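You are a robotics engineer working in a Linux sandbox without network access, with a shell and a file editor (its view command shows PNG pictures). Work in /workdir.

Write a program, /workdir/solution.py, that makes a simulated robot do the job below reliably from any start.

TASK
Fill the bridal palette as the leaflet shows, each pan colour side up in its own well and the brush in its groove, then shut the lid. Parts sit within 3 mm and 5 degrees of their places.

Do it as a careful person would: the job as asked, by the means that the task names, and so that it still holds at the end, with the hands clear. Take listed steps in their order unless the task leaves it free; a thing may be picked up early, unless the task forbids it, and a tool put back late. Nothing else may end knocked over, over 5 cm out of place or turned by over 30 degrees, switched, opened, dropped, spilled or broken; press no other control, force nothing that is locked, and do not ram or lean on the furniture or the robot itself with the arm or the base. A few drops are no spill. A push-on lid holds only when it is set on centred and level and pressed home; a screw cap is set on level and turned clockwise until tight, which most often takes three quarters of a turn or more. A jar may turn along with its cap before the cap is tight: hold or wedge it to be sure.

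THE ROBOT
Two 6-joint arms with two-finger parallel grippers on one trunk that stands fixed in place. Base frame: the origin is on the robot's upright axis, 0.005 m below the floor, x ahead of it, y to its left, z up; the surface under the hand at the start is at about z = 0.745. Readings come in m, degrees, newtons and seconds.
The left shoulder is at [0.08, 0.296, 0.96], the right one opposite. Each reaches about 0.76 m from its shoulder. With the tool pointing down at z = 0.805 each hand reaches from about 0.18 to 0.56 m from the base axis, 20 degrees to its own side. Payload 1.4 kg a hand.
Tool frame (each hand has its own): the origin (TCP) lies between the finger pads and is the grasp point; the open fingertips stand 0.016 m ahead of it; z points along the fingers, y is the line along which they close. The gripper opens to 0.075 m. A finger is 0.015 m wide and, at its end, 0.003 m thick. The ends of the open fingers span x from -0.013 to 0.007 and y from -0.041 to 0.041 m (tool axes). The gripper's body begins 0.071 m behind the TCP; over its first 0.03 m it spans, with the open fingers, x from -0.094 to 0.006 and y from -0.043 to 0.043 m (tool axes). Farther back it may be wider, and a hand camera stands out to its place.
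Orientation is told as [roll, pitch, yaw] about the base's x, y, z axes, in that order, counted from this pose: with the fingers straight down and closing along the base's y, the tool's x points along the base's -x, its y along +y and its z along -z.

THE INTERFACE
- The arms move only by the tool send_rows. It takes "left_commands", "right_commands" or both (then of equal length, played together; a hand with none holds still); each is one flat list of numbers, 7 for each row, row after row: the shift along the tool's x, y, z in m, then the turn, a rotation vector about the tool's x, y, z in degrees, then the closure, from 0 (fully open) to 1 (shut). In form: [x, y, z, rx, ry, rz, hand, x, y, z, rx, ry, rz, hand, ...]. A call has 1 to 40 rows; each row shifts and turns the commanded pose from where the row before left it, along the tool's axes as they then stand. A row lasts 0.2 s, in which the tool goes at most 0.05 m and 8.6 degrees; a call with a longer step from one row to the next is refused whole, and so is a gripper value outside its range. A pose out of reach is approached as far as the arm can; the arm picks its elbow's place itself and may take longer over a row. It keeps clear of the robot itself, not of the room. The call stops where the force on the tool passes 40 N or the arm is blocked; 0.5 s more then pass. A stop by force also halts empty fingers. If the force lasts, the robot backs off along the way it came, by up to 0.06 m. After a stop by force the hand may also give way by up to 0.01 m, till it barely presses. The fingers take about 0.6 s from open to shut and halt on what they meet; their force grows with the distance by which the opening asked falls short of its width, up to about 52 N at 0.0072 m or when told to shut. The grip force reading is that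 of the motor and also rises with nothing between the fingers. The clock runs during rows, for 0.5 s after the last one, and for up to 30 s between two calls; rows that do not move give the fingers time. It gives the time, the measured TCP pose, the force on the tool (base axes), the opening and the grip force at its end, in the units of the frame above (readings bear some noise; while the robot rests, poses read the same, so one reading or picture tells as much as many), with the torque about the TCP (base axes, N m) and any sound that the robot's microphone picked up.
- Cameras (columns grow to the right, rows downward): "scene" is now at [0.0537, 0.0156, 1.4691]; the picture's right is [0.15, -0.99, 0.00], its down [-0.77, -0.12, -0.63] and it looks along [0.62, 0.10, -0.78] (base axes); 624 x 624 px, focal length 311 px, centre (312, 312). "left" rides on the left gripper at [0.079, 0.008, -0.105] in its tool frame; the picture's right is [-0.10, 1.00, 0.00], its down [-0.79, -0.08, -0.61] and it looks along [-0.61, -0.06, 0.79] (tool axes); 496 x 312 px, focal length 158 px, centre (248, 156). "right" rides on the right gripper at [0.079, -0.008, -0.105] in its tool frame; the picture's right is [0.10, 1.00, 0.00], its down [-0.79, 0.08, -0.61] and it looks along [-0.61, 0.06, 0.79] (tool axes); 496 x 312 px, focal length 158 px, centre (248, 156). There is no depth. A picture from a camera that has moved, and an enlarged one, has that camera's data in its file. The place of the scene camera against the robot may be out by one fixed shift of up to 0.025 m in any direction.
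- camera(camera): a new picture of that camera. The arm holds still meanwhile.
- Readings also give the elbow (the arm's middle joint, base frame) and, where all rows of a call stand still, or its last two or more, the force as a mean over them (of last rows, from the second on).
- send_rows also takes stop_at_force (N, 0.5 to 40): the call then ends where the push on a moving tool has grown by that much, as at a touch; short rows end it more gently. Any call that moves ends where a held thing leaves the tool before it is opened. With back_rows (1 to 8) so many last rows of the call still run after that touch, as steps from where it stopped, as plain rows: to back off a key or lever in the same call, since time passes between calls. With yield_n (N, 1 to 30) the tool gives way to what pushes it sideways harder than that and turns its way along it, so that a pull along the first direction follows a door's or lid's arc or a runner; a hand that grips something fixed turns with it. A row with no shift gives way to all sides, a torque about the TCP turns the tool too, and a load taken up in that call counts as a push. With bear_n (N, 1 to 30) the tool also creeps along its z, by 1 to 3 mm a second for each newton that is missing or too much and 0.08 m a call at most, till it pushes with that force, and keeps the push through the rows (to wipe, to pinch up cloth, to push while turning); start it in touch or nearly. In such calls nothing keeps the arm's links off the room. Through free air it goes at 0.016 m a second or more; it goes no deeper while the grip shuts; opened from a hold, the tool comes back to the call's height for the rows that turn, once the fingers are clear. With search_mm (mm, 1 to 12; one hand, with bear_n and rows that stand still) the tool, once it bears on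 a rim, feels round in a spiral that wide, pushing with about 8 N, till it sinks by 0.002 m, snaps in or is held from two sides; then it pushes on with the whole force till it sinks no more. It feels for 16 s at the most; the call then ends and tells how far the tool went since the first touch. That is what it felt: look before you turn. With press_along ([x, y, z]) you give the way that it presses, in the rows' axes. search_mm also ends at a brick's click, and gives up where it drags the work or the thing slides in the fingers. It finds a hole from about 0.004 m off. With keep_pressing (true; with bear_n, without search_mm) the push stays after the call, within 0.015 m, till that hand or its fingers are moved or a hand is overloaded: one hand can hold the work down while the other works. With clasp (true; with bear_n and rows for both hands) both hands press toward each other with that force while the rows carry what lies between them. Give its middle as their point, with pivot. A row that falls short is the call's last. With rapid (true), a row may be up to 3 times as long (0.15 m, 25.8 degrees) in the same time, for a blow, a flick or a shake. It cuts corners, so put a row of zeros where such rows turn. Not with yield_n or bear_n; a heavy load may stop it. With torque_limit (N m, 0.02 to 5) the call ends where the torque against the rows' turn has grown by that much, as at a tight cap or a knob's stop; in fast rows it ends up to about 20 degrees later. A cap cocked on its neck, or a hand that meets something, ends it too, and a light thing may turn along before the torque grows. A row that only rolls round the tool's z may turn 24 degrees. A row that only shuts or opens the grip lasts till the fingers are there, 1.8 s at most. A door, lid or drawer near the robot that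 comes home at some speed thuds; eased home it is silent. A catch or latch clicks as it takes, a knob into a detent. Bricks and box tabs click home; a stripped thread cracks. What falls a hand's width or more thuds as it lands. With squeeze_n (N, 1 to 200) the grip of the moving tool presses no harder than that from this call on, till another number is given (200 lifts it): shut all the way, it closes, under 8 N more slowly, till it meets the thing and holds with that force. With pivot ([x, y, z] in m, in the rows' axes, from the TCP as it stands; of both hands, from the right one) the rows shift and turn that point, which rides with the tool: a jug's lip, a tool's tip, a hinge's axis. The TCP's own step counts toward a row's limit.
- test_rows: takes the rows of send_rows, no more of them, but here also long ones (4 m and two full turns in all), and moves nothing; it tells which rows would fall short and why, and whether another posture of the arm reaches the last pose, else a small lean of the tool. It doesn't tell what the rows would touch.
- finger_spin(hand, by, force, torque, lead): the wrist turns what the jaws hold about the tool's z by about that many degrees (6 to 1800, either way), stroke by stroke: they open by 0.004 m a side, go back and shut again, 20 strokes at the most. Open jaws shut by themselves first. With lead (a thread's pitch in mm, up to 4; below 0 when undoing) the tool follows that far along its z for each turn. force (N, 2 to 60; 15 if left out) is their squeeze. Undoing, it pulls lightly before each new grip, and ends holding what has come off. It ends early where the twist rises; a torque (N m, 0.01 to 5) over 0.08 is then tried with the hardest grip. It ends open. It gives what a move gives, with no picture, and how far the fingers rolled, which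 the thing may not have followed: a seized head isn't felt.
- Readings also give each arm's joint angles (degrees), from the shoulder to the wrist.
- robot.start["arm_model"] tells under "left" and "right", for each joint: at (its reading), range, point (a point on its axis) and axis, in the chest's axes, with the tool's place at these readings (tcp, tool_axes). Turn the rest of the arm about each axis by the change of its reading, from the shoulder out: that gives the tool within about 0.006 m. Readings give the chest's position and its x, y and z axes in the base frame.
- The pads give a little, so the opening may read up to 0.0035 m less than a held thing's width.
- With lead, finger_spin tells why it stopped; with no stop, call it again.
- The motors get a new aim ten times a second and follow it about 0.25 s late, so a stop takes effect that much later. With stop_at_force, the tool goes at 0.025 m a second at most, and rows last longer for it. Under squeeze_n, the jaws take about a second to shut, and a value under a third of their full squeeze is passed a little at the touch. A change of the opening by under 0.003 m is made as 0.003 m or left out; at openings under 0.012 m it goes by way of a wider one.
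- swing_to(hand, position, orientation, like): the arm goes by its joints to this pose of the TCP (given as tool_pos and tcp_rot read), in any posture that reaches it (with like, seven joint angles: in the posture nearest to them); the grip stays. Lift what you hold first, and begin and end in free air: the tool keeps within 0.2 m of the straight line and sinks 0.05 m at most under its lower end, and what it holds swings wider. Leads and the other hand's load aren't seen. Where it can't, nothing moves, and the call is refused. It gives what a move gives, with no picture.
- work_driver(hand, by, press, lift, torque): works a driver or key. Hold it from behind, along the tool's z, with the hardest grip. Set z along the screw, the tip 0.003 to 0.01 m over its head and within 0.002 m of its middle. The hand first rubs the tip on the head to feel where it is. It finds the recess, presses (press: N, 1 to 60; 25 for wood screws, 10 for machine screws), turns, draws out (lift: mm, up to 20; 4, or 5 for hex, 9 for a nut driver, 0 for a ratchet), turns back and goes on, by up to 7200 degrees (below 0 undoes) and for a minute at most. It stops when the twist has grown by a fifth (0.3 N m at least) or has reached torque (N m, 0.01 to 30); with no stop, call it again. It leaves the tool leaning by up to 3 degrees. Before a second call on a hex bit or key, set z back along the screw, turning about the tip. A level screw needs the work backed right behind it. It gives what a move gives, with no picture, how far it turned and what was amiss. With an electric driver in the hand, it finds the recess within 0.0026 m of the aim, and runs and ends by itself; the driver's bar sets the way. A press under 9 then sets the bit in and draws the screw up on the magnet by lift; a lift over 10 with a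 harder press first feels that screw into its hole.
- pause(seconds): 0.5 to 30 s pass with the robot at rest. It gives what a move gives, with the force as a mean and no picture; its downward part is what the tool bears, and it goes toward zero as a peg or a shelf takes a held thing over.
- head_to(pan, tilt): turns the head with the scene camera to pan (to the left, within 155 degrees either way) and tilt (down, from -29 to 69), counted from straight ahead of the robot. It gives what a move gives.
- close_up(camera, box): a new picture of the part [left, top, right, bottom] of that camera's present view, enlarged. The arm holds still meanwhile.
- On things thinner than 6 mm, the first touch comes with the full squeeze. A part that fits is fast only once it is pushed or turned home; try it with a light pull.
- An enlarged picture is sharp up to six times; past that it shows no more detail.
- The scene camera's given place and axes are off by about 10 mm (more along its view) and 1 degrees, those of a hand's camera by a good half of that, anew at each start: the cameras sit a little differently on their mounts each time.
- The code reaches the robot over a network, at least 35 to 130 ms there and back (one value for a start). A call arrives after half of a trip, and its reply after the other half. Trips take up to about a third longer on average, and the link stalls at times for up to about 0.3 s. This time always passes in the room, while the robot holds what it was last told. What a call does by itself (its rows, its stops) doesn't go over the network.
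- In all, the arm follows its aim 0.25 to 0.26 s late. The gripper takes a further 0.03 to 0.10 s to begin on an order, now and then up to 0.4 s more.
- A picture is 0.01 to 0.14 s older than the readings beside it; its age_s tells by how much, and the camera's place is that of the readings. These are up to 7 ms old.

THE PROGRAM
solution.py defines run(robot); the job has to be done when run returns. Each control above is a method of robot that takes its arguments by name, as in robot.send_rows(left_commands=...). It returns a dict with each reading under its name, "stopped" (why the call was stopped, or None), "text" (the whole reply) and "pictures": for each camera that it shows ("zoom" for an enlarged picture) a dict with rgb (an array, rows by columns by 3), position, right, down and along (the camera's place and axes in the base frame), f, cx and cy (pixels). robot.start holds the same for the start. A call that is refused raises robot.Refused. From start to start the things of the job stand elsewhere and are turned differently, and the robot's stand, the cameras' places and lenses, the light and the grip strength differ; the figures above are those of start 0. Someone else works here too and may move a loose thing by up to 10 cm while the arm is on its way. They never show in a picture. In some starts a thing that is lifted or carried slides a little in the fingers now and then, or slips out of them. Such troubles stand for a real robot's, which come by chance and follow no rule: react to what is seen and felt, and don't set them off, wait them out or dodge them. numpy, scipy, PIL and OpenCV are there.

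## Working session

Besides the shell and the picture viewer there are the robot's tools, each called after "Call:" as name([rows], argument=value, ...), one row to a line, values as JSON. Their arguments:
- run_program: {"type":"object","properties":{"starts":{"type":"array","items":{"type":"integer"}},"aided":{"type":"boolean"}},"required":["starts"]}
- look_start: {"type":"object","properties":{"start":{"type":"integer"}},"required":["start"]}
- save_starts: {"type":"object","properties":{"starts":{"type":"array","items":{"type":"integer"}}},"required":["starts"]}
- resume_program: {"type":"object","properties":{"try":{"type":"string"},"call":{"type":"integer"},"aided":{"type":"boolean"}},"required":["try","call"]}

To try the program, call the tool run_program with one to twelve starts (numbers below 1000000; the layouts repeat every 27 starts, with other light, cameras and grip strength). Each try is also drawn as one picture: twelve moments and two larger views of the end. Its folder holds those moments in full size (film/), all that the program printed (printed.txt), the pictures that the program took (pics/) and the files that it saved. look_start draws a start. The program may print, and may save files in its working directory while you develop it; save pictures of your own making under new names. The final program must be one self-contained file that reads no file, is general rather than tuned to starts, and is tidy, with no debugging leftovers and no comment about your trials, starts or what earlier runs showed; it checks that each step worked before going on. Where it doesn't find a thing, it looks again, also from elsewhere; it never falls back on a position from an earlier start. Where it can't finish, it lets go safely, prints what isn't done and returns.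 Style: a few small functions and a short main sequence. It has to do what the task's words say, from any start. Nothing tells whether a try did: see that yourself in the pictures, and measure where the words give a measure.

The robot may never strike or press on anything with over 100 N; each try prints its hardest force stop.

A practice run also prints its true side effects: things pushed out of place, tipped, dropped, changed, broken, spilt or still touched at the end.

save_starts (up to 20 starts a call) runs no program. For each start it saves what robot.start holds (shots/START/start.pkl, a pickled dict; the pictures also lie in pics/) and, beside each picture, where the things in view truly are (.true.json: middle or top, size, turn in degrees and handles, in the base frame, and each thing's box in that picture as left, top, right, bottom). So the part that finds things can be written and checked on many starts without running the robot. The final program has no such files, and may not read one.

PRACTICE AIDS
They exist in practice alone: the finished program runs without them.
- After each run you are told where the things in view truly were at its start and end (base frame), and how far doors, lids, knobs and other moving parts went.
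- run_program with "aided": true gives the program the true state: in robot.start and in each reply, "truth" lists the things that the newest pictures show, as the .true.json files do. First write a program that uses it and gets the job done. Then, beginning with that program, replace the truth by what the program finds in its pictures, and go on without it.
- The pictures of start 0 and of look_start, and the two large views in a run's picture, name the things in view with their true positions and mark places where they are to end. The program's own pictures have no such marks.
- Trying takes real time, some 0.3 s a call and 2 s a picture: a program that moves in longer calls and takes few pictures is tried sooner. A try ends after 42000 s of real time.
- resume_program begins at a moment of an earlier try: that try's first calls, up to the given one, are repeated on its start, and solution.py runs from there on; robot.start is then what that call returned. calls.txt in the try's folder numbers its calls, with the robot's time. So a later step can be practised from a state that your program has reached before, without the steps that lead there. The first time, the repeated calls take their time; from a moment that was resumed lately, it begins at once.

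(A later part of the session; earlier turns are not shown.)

View /workdir/tmp/m0.png

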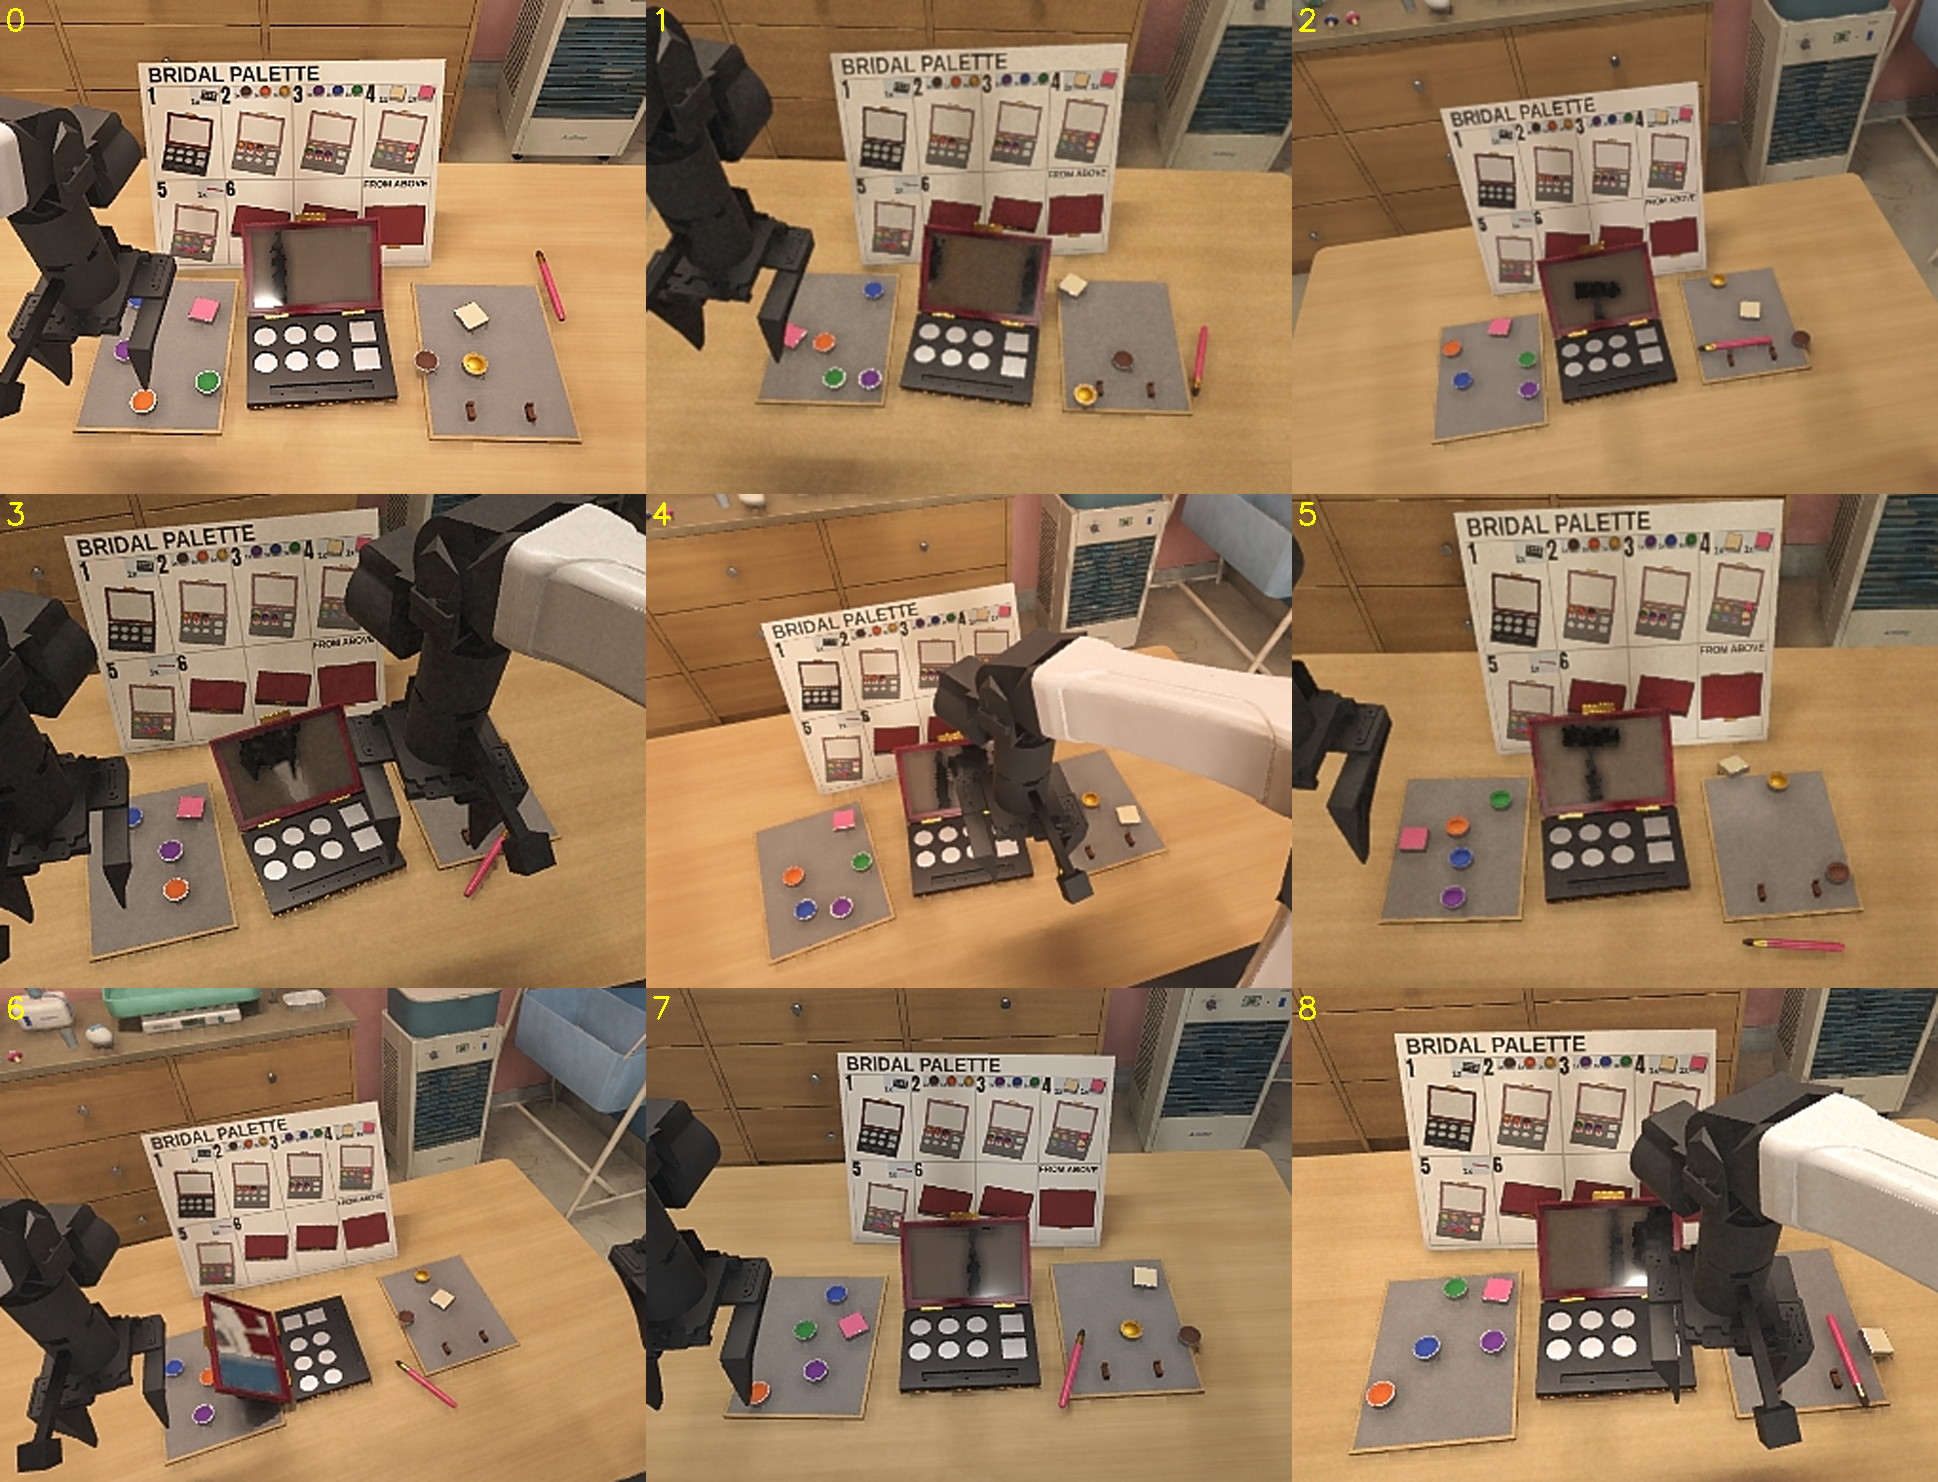

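View /workdir/tmp/m1.png

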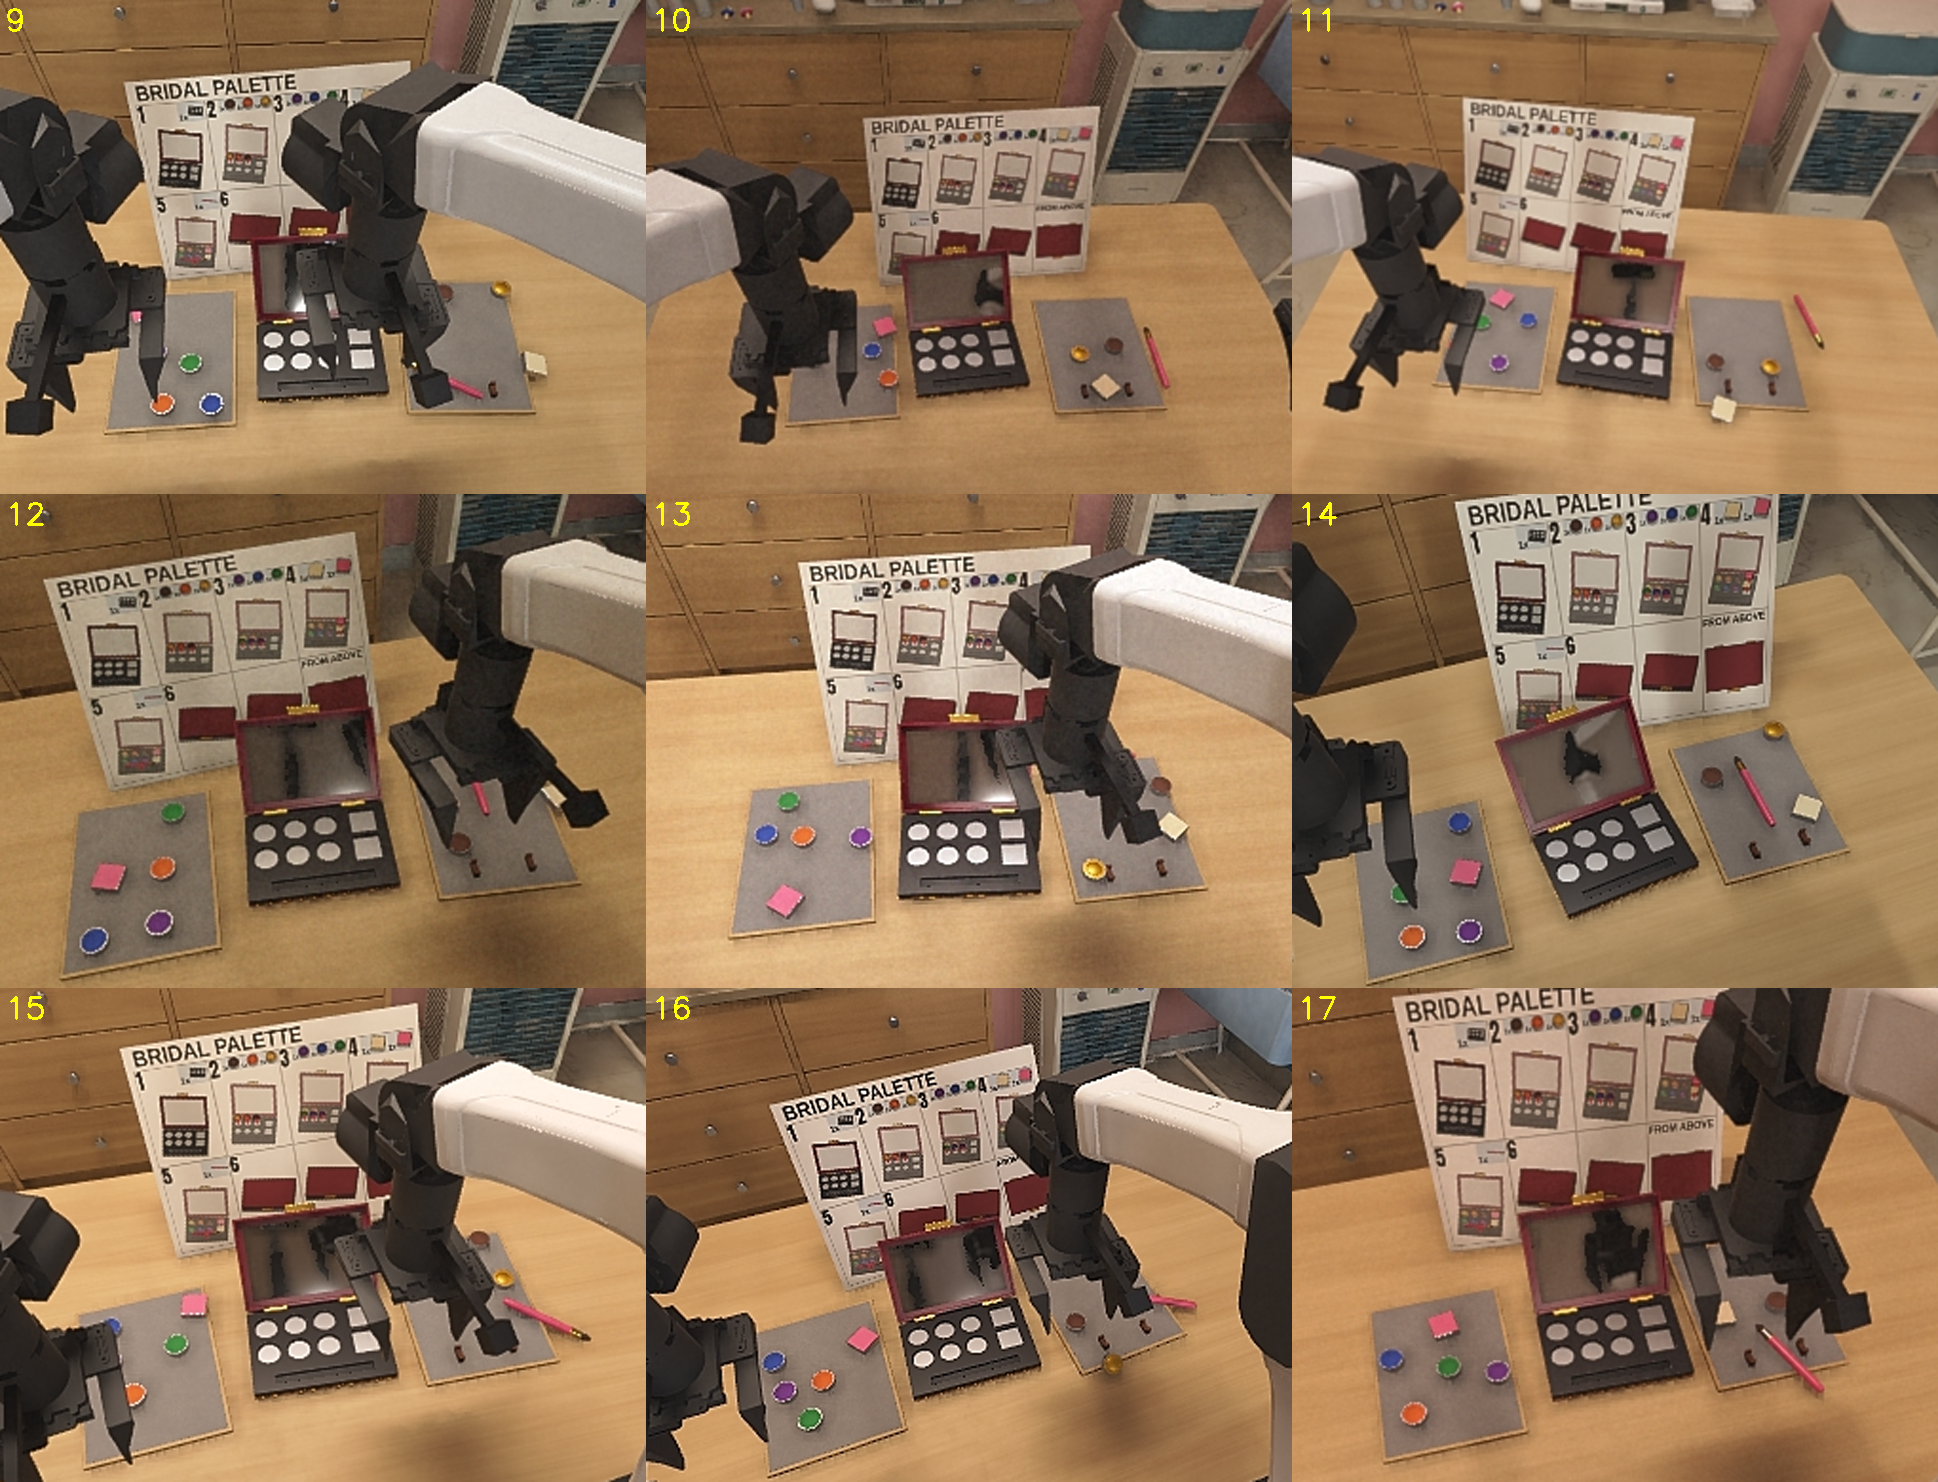

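View /workdir/tmp/m2.png

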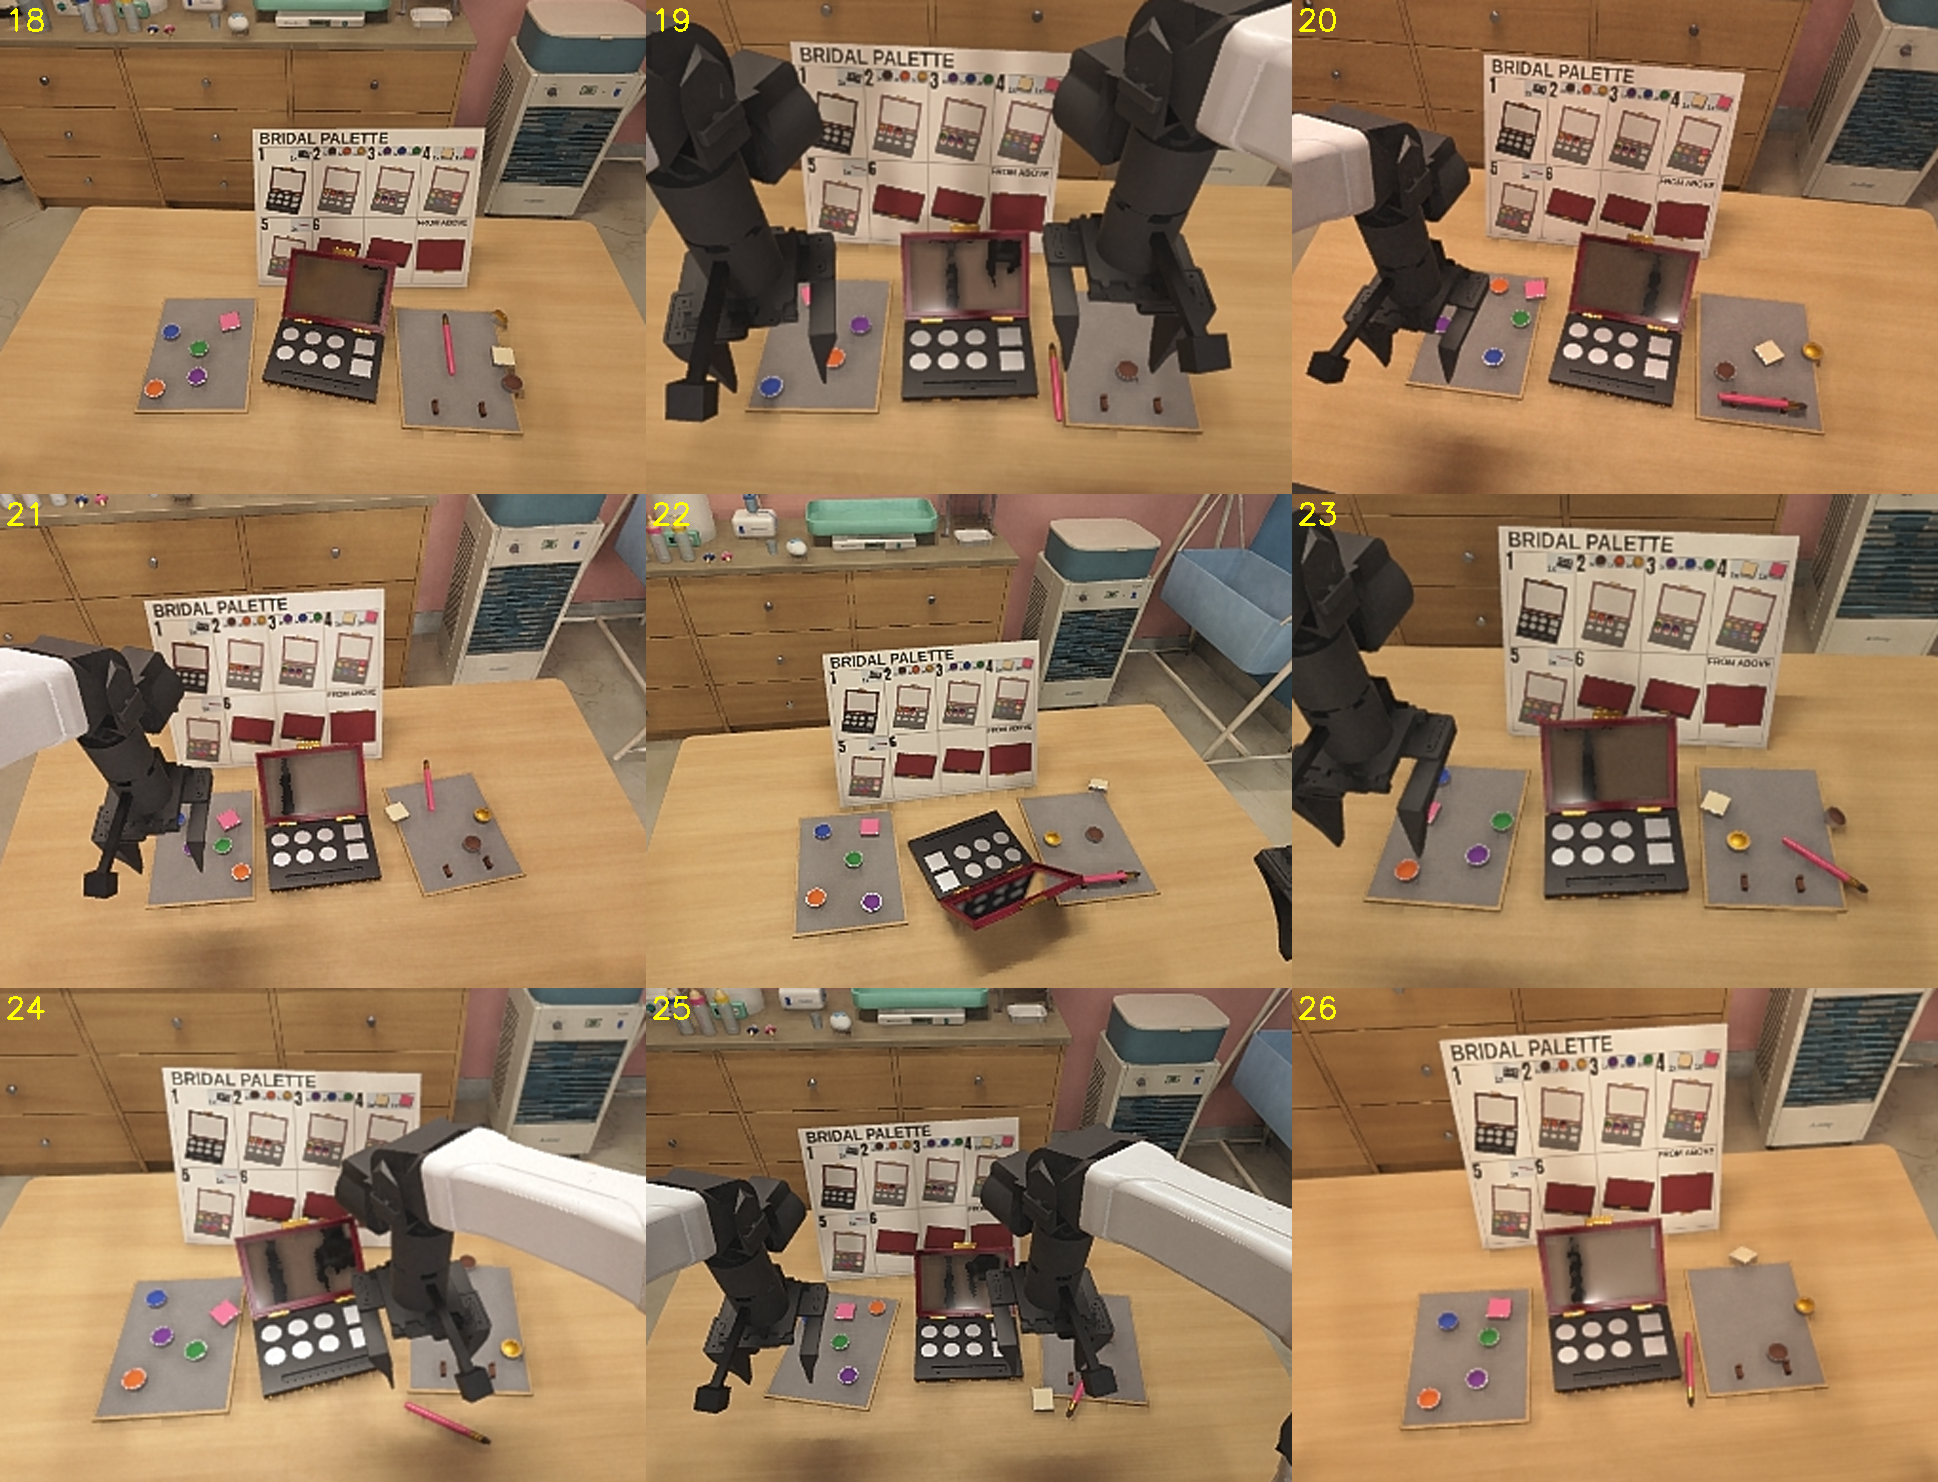

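```bash
cd /workdir; awk '/^[0-9]/{s=$1} / pan \[/{print s,$0}' tmp/all.txt | awk '$NF!=0' ; python3 - <<'E'
import json,glob
import numpy as np
for i in range(27):
    T={}
    for c in ['scene','left','right']:
        for o in json.load(open(f'/workdir/shots/{i}/pics/000_{c}.true.json'))['things']:
            T[(o['name'],tuple(o['centre']))]=o
    pans=[o for o in T.values() if o['name'].endswith(' pan') or o['name']=='eyeshadow brush']
    pal=[o for o in T.values() if o['name']=='bridal palette'][0]
    d=[]
    for o in pans:
        c=np.array(o['centre'][:2]); d.append((round(min(np.linalg.norm(c-[.06,.3]),np.linalg.norm(c-[.06,-.3])),3)))
    c=np.array(pal['centre'][:2])
    print(i,len(pans),max(d),min(d),'pal',np.linalg.norm(c-[.06,.3]).round(3),np.linalg.norm(c-[.06,-.3]).round(3), set(k[0] for k in T)-{'bridal palette','eyeshadow pan','blusher pan','highlighter pan','eyeshadow brush','pan board','brush board','palette lid'})
E
cat > solution.py <<'E'
import numpy as np, pickle
def run(robot):
    # look round
    r=robot.start
    print(r.keys())
    rows=lambda dy:[0,dy,0,0,0,0,0]*6
    r=robot.send_rows(left_commands=rows(.04),right_commands=rows(-.02))
    print(r['text']); print(r.keys(), r['pictures'].keys())
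    r=robot.camera(camera='scene')
    print(r['text'])
    print(r.get('truth'))
    for b in ([225,195,305,275],[305,195,395,285],[225,250,305,330],[270,280,380,390],[280,320,370,390],[360,290,470,400],[185,300,295,410],[270,220,330,262],[235,265,285,310]):
        r=robot.close_up(camera='scene',box=b)
        z=r['pictures']['zoom']; print({k:(v.shape if k=='rgb' else v) for k,v in z.items()})
    print(r['text'])
E
```

```text
5      highlighter pan [0.674, -0.089, 0.754] [0.036, 0.036, 0.012] -57.0 15 
8      eyeshadow pan [0.648, -0.212, 0.76] [0.032, 0.032, 0.012] -168.0 19 
8      highlighter pan [0.476, -0.326, 0.762] [0.036, 0.036, 0.012] 99.0 19 
9      highlighter pan [0.408, -0.399, 0.746] [0.036, 0.036, 0.012] -15.0 16 
11      highlighter pan [0.457, -0.169, 0.752] [0.036, 0.036, 0.012] 79.0 16 
12      highlighter pan [0.456, -0.495, 0.754] [0.036, 0.036, 0.012] -171.0 14 
16      eyeshadow pan [0.411, -0.289, 0.746] [0.032, 0.032, 0.012] -175.0 30 
18      eyeshadow pan [0.636, -0.285, 0.755] [0.032, 0.032, 0.012] -101.0 28 
19      eyeshadow pan [0.61, -0.334, 0.746] [0.032, 0.032, 0.012] -134.0 23 
19      highlighter pan [0.507, -0.368, 0.747] [0.036, 0.036, 0.012] -170.0 20 
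22      highlighter pan [0.677, -0.471, 0.755] [0.036, 0.036, 0.012] 61.0 16 
23      eyeshadow pan [0.584, -0.245, 0.761] [0.032, 0.032, 0.012] 63.0 25 
25      highlighter pan [0.385, -0.168, 0.747] [0.036, 0.036, 0.012] 178.0 18 
26      highlighter pan [0.659, -0.188, 0.75] [0.036, 0.036, 0.012] 136.0 14 
0 9 0.599 0.318 pal 0.484 0.55 set()
1 9 0.609 0.338 pal 0.463 0.55 set()
2 9 0.635 0.463 pal 0.576 0.573 set()
3 9 0.553 0.332 pal 0.564 0.441 set()
4 9 0.562 0.36 pal 0.564 0.454 set()
5 9 0.649 0.347 pal 0.499 0.584 set()
6 9 0.592 0.374 pal 0.597 0.549 set()
7 9 0.576 0.386 pal 0.536 0.556 set()
8 9 0.595 0.365 pal 0.516 0.528 set()
9 9 0.537 0.348 pal 0.551 0.462 set()
10 9 0.597 0.374 pal 0.613 0.491 set()
11 9 0.624 0.418 pal 0.546 0.566 set()
12 9 0.617 0.37 pal 0.619 0.455 set()
13 9 0.58 0.35 pal 0.575 0.463 {'palette leaflet'}
14 9 0.578 0.362 pal 0.576 0.46 set()
15 9 0.62 0.394 pal 0.614 0.456 set()
16 9 0.594 0.351 pal 0.601 0.502 set()
17 9 0.576 0.362 pal 0.634 0.453 set()
18 9 0.576 0.358 pal 0.528 0.562 set()
19 9 0.559 0.385 pal 0.536 0.502 set()
20 9 0.54 0.388 pal 0.501 0.554 set()
21 9 0.577 0.425 pal 0.529 0.514 set()
22 9 0.64 0.402 pal 0.661 0.49 set()
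23 9 0.57 0.351 pal 0.482 0.557 set()
24 9 0.551 0.299 pal 0.525 0.518 set()
25 9 0.564 0.348 pal 0.558 0.507 set()
26 9 0.609 0.311 pal 0.49 0.527 set()
```

Call:
run_program(starts=[0], aided=true)

```text
start 0: the program ran to its end; ended at 2 s after 11 calls; force stops 0; side effects: none; picture: runs/004_start0/film.png
truly, at the start (base frame, m): bridal palette middle [0.478, 0.057, 0.753], turned -78.0 degrees; eyeshadow pan middle [0.494, -0.151, 0.759], turned 118.0 degrees; eyeshadow pan middle [0.377, 0.271, 0.759], turned -7.0 degrees; eyeshadow pan middle [0.489, -0.086, 0.759], turned 84.0 degrees; eyeshadow pan middle [0.417, 0.196, 0.759], turned 32.0 degrees; eyeshadow pan middle [0.535, 0.327, 0.759], turned -83.0 degrees; eyeshadow pan middle [0.448, 0.319, 0.759], turned 84.0 degrees; blusher pan middle [0.529, 0.23, 0.759], turned 84.0 degrees; highlighter pan middle [0.574, -0.149, 0.759], turned -55.0 degrees; eyeshadow brush middle [0.658, -0.27, 0.751], turned 9.0 degrees; pan board middle [0.466, 0.274, 0.749], turned -83.0 degrees; palette lid middle [0.6, 0.083, 0.803], turned to 135.0 degrees (shut 0.0, open 135.0); brush board middle [0.52, -0.173, 0.755], turned -83.0 degrees
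truly, at the end (base frame, m): bridal palette middle [0.478, 0.057, 0.753], turned -78.0 degrees; eyeshadow pan middle [0.494, -0.151, 0.759], turned 118.0 degrees; eyeshadow pan middle [0.377, 0.271, 0.759], turned -7.0 degrees; eyeshadow pan middle [0.489, -0.086, 0.759], turned 84.0 degrees; eyeshadow pan middle [0.417, 0.196, 0.759], turned 32.0 degrees; eyeshadow pan middle [0.535, 0.327, 0.759], turned -83.0 degrees; eyeshadow pan middle [0.448, 0.319, 0.759], turned 84.0 degrees; blusher pan middle [0.529, 0.23, 0.759], turned 84.0 degrees; highlighter pan middle [0.574, -0.149, 0.759], turned -55.0 degrees; eyeshadow brush middle [0.658, -0.27, 0.751], turned 9.0 degrees; pan board middle [0.466, 0.274, 0.749], turned -83.0 degrees
truly, parts that move: palette lid turns from 0 (shut) to 135 (open) degrees: 135 at the start, 135 to 135 on the way, 135 at the end
}, {'name': 'pan board', 'centre': [0.466, 0.274, 0.749], 'size': [0.19, 0.25, 0.008], 'yaw': -83.0, 'tilt': 0, 'foot_top_z': [0.745, 0.753]}]
{'position': array([0.0537, 0.0156, 1.4691]), 'right': array([ 0.1548, -0.9879,  0.    ]), 'down': array([-0.7709, -0.1208, -0.6254]), 'along': array([ 0.6179,  0.0969, -0.7803]), 'f': 2428.4, 'cx': 678.6, 'cy': 912.6, 'age_s': 0.028, 'rgb': (624, 624, 3)}
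{'position': array([0.0537, 0.0156, 1.4691]), 'right': array([ 0.1548, -0.9879,  0.    ]), 'down': array([-0.7709, -0.1208, -0.6254]), 'along': array([ 0.6179,  0.0968, -0.7803]), 'f': 2158.6, 'cx': 48.5, 'cy': 811.2, 'age_s': 0.044, 'rgb': (624, 624, 3)}
{'position': array([0.0537, 0.0156, 1.4691]), 'right': array([ 0.1548, -0.9879,  0.    ]), 'down': array([-0.7709, -0.1208, -0.6254]), 'along': array([ 0.6179,  0.0968, -0.7803]), 'f': 2428.4, 'cx': 678.6, 'cy': 483.6, 'age_s': 0.027, 'rgb': (624, 624, 3)}
{'position': array([0.0537, 0.0156, 1.4691]), 'right': array([ 0.1548, -0.9879,  0.    ]), 'down': array([-0.7709, -0.1208, -0.6254]), 'along': array([ 0.6179,  0.0968, -0.7803]), 'f': 1766.1, 'cx': 238.3, 'cy': 181.5, 'age_s': 0.044, 'rgb': (624, 624, 3)}
{'position': array([0.0537, 0.0156, 1.4691]), 'right': array([ 0.1548, -0.9879,  0.    ]), 'down': array([-0.7709, -0.1208, -0.6254]), 'along': array([ 0.6179,  0.0968, -0.7803]), 'f': 2158.6, 'cx': 221.9, 'cy': 13.9, 'age_s': 0.027, 'rgb': (624, 624, 3)}
{'position': array([0.0537, 0.0156, 1.4691]), 'right': array([ 0.1548, -0.9879,  0.    ]), 'down': array([-0.7709, -0.1208, -0.6254]), 'along': array([ 0.6179,  0.0968, -0.7803]), 'f': 1766.1, 'cx': -272.3, 'cy': 124.8, 'age_s': 0.02, 'rgb': (624, 624, 3)}
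{'position': array([0.0537, 0.0156, 1.4691]), 'right': array([ 0.1548, -0.9879,  0.    ]), 'down': array([-0.7709, -0.1208, -0.6254]), 'along': array([ 0.6179,  0.0968, -0.7803]), 'f': 1766.1, 'cx': 720.4, 'cy': 68.1, 'age_s': 0.027, 'rgb': (624, 624, 3)}
{'position': array([0.0537, 0.0156, 1.4691]), 'right': array([ 0.1548, -0.9879,  0.    ]), 'down': array([-0.7709, -0.1208, -0.6254]), 'along': array([ 0.6179,  0.0968, -0.7803]), 'f': 3237.9, 'cx': 436.8, 'cy': 1050.4, 'age_s': 0.02, 'rgb': (624, 624, 3)}
{'position': array([0.0537, 0.0156, 1.4691]), 'right': array([ 0.1548, -0.9879,  0.    ]), 'down': array([-0.7709, -0.1208, -0.6254]), 'along': array([ 0.6179,  0.0968, -0.7803]), 'f': 3885.5, 'cx': 961.0, 'cy': 617.8, 'age_s': 0.037, 'rgb': (624, 624, 3)}
12.48 times; it has an f, cx and cy of its own
```

```bash
cd /workdir; ls runs runs/004_start0 runs/004_start0/pics; cat runs/004_start0/calls.txt; head -c 5000 runs/004_start0/printed.txt; cat > tmp/mont.py <<'E'
import sys,cv2,numpy as np
out=sys.argv[1]; cols=int(sys.argv[2]); fs=sys.argv[3:]
ims=[cv2.imread(f) for f in fs]
H=max(i.shape[0] for i in ims);W=max(i.shape[1] for i in ims)
rows=(len(ims)+cols-1)//cols
g=np.zeros((rows*H,cols*W,3),np.uint8)
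for k,(i,f) in enumerate(zip(ims,fs)):
    r,c=divmod(k,cols); i=i.copy(); cv2.putText(i,f.split('/')[-1][:-4],(4,14),0,.5,(0,255,255),1); g[r*H:r*H+i.shape[0],c*W:c*W+i.shape[1]]=i
if g.shape[1]>1900: s=1900/g.shape[1]; g=cv2.resize(g,None,fx=s,fy=s,interpolation=cv2.INTER_AREA)
cv2.imwrite(out,g)
E
python3 tmp/mont.py tmp/a.png 3 runs/004_start0/pics/*zoom*.png
```

```text
runs:
002_start1
004_start0

runs/004_start0:
calls.txt
film
film.png
pics
printed.txt
solution.py

runs/004_start0/pics:
000_left.json
000_left.png
000_right.json
000_right.png
000_scene.json
000_scene.png
002_scene.json
002_scene.png
003_zoom.json
003_zoom.png
004_zoom.json
004_zoom.png
005_zoom.json
005_zoom.png
006_zoom.json
006_zoom.png
007_zoom.json
007_zoom.png
008_zoom.json
008_zoom.png
009_zoom.json
009_zoom.png
010_zoom.json
010_zoom.png
011_zoom.json
011_zoom.png
1 1.8 s send_rows
2 1.8 s camera
3 1.8 s close_up
4 1.9 s close_up
5 1.9 s close_up
6 2.0 s close_up
7 2.0 s close_up
8 2.1 s close_up
9 2.1 s close_up
10 2.2 s close_up
11 2.2 s close_up
dict_keys(['stopped', 'text', 'time', 'left_tool_pos', 'left_tcp_rot', 'left_contact_force', 'left_torque', 'left_opening', 'left_gripper_force', 'left_joint angles', 'left_elbow', 'right_tool_pos', 'right_tcp_rot', 'right_contact_force', 'right_torque', 'right_opening', 'right_gripper_force', 'right_joint angles', 'right_elbow', 'chest position', 'chest axes', 'head pan, tilt', 'truth', 'pictures', 'arm_model'])
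time: 1.8
left_tool_pos: [0.3086, 0.4863, 0.9587]
left_tcp_rot: [0.4, -0.4, 1.6]
left_contact_force: [-4.1, -1.4, -2.4]
left_torque: [0.01, -0.03, 0.05]
left_opening: 0.0751
left_gripper_force: 0.1
left_joint angles: [-32.6, 16.1, 0.0, 90.9, 72.4, 90.1, -31.0]
left_elbow: [0.138, 0.3501, 1.2139]
right_tool_pos: [0.2964, -0.5245, 0.9594]
right_tcp_rot: [-1.2, 0.1, -1.8]
right_contact_force: [-3.6, 2.8, -2.4]
right_torque: [0.0, -0.05, -0.03]
right_opening: 0.0751
right_gripper_force: 0.2
right_joint angles: [-38.4, 18.9, 0.0, 87.2, 73.3, 91.0, -36.6]
right_elbow: [0.1432, -0.365, 1.2101]
left joints allow a turn about the tool's z of: [80.0, -160.0]
right joints allow a turn about the tool's z of: [160.0, -80.0]
chest position: [-0.0001, 0.0002, 0.9599]
chest axes: [[1.0, 0.0, 0.0], [0.0, 1.0, 0.0], [0.0, 0.0, 1.0]]
head pan, tilt: [8.9, 51.3]
dict_keys(['stopped', 'text', 'time', 'left_tool_pos', 'left_tcp_rot', 'left_contact_force', 'left_torque', 'left_opening', 'left_gripper_force', 'left_joint angles', 'left_elbow', 'right_tool_pos', 'right_tcp_rot', 'right_contact_force', 'right_torque', 'right_opening', 'right_gripper_force', 'right_joint angles', 'right_elbow', "left joints allow a turn about the tool's z of", "right joints allow a turn about the tool's z of", 'chest position', 'chest axes', 'head pan, tilt', 'truth', 'pictures']) dict_keys([])
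taken
[{'name': 'bridal palette', 'centre': [0.478, 0.057, 0.753], 'size': [0.196, 0.132, 0.016], 'yaw': -78.0, 'tilt': 0, 'foot_top_z': [0.745, 0.761]}, {'name': 'eyeshadow pan', 'centre': [0.494, -0.151, 0.759], 'size': [0.032, 0.032, 0.012], 'yaw': 118.0, 'tilt': 0, 'foot_top_z': [0.753, 0.765]}, {'name': 'eyeshadow pan', 'centre': [0.377, 0.271, 0.759], 'size': [0.032, 0.032, 0.012], 'yaw': -7.0, 'tilt': 0, 'foot_top_z': [0.753, 0.765]}, {'name': 'eyeshadow pan', 'centre': [0.489, -0.086, 0.759], 'size': [0.032, 0.032, 0.012], 'yaw': 84.0, 'tilt': 0, 'foot_top_z': [0.753, 0.765]}, {'name': 'eyeshadow pan', 'centre': [0.417, 0.196, 0.759], 'size': [0.032, 0.032, 0.012], 'yaw': 32.0, 'tilt': 0, 'foot_top_z': [0.753, 0.765]}, {'name': 'eyeshadow pan', 'centre': [0.535, 0.327, 0.759], 'size': [0.032, 0.032, 0.012], 'yaw': -83.0, 'tilt': 0, 'foot_top_z': [0.753, 0.765]}, {'name': 'eyeshadow pan', 'centre': [0.448, 0.319, 0.759], 'size': [0.032, 0.032, 0.012], 'yaw': 84.0, 'tilt': 0, 'foot_top_z': [0.753, 0.765]}, {'name': 'blusher pan', 'centre': [0.529, 0.23, 0.759], 'size': [0.036, 0.036, 0.012], 'yaw': 84.0, 'tilt': 0, 'foot_top_z': [0.753, 0.765]}, {'name': 'highlighter pan', 'centre': [0.574, -0.149, 0.759], 'size': [0.036, 0.036, 0.012], 'yaw': -55.0, 'tilt': 0, 'foot_top_z': [0.753, 0.765]}, {'name': 'eyeshadow brush', 'centre': [0.658, -0.27, 0.751], 'size': [0.132, 0.012, 0.012], 'yaw': 9.0, 'tilt': 105, 'foot_top_z': [0.743, 0.758]}, {'name': 'pan board', 'centre': [0.466, 0.274, 0.749], 'size': [0.19, 0.25, 0.008], 'yaw': -83.0, 'tilt': 0, 'foot_top_z': [0.745, 0.753]}]
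{'position': array([0.0537, 0.0156, 1.4691]), 'right': array([ 0.1548, -0.9879,  0.    ]), 'down': array([-0.7709, -0.1208, -0.6254]), 'along': array([ 0.6179,  0.0969, -0.7803]), 'f': 2428.4, 'cx': 678.6, 'cy': 912.6, 'age_s': 0.028, 'rgb': (624, 624, 3)}
{'position': array([0.0537, 0.0156, 1.4691]), 'right': array([ 0.1548, -0.9879,  0.    ]), 'down': array([-0.7709, -0.1208, -0.6254]), 'along': array([ 0.6179,  0.0968, -0.7803]), 'f': 2158.6, 'cx': 48.5, 'cy': 811.2, 'age_s': 0.044, 'rgb': (624, 624, 3)}
{'position': array([0.0537, 0.0156, 1.4691]), 'right': array([ 0.1548, -0.9879,  0.    ]), 'down': array([-0.7709, -0.1208, -0.6254]), 'along': array([ 0.6179,  0.0968, -0.7803]), 'f': 2428.4, 'cx': 678.6, 'cy': 483.6, 'age_s': 0.027, 'rgb': (624, 624, 3)}
{'position': array([0.0537, 0.0156, 1.4691]), 'right': array([ 0.1548, -0.9879,  0.    ]), 'down': array([-0.7709, -0.1208, -0.6254]), 'along': array([ 0.6179,  0.0968, -0.7803]), 'f': 1766.1, 'cx': 238.3, 'cy': 181.5, 'age_s': 0.044, 'rgb': (624, 624, 3)}
{'position': array([0.0537, 0.0156, 1.4691]), 'right': array([ 0.1548, -0.9879,  0.    ]), 'down': array([-0.7709, -0.1208, -0.6254]), 'along': array([ 0.6179,  0.0968, -0.7803]), 'f': 2158.6, 'cx': 221.9, 'cy': 13.9, 'age_s': 0.027, 'rgb': (624, 624, 3)}
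{'position': array([0.0537, 0.0156, 1.4691]), 'right': array([ 0.1548, -0.9879,  0.    ]), 'down': array([-0.7709, -0.1208, -0.6254]), 'along': array([ 0.6179,  0.0968, -0.7803]), 'f': 1766.1, 'cx': -272.3, 'cy': 124.8, 'age_s': 0.02, 'rgb': (624, 624, 3)}
{'position': array([0.0537, 0.0156, 1.4691]), 'right': array([
```

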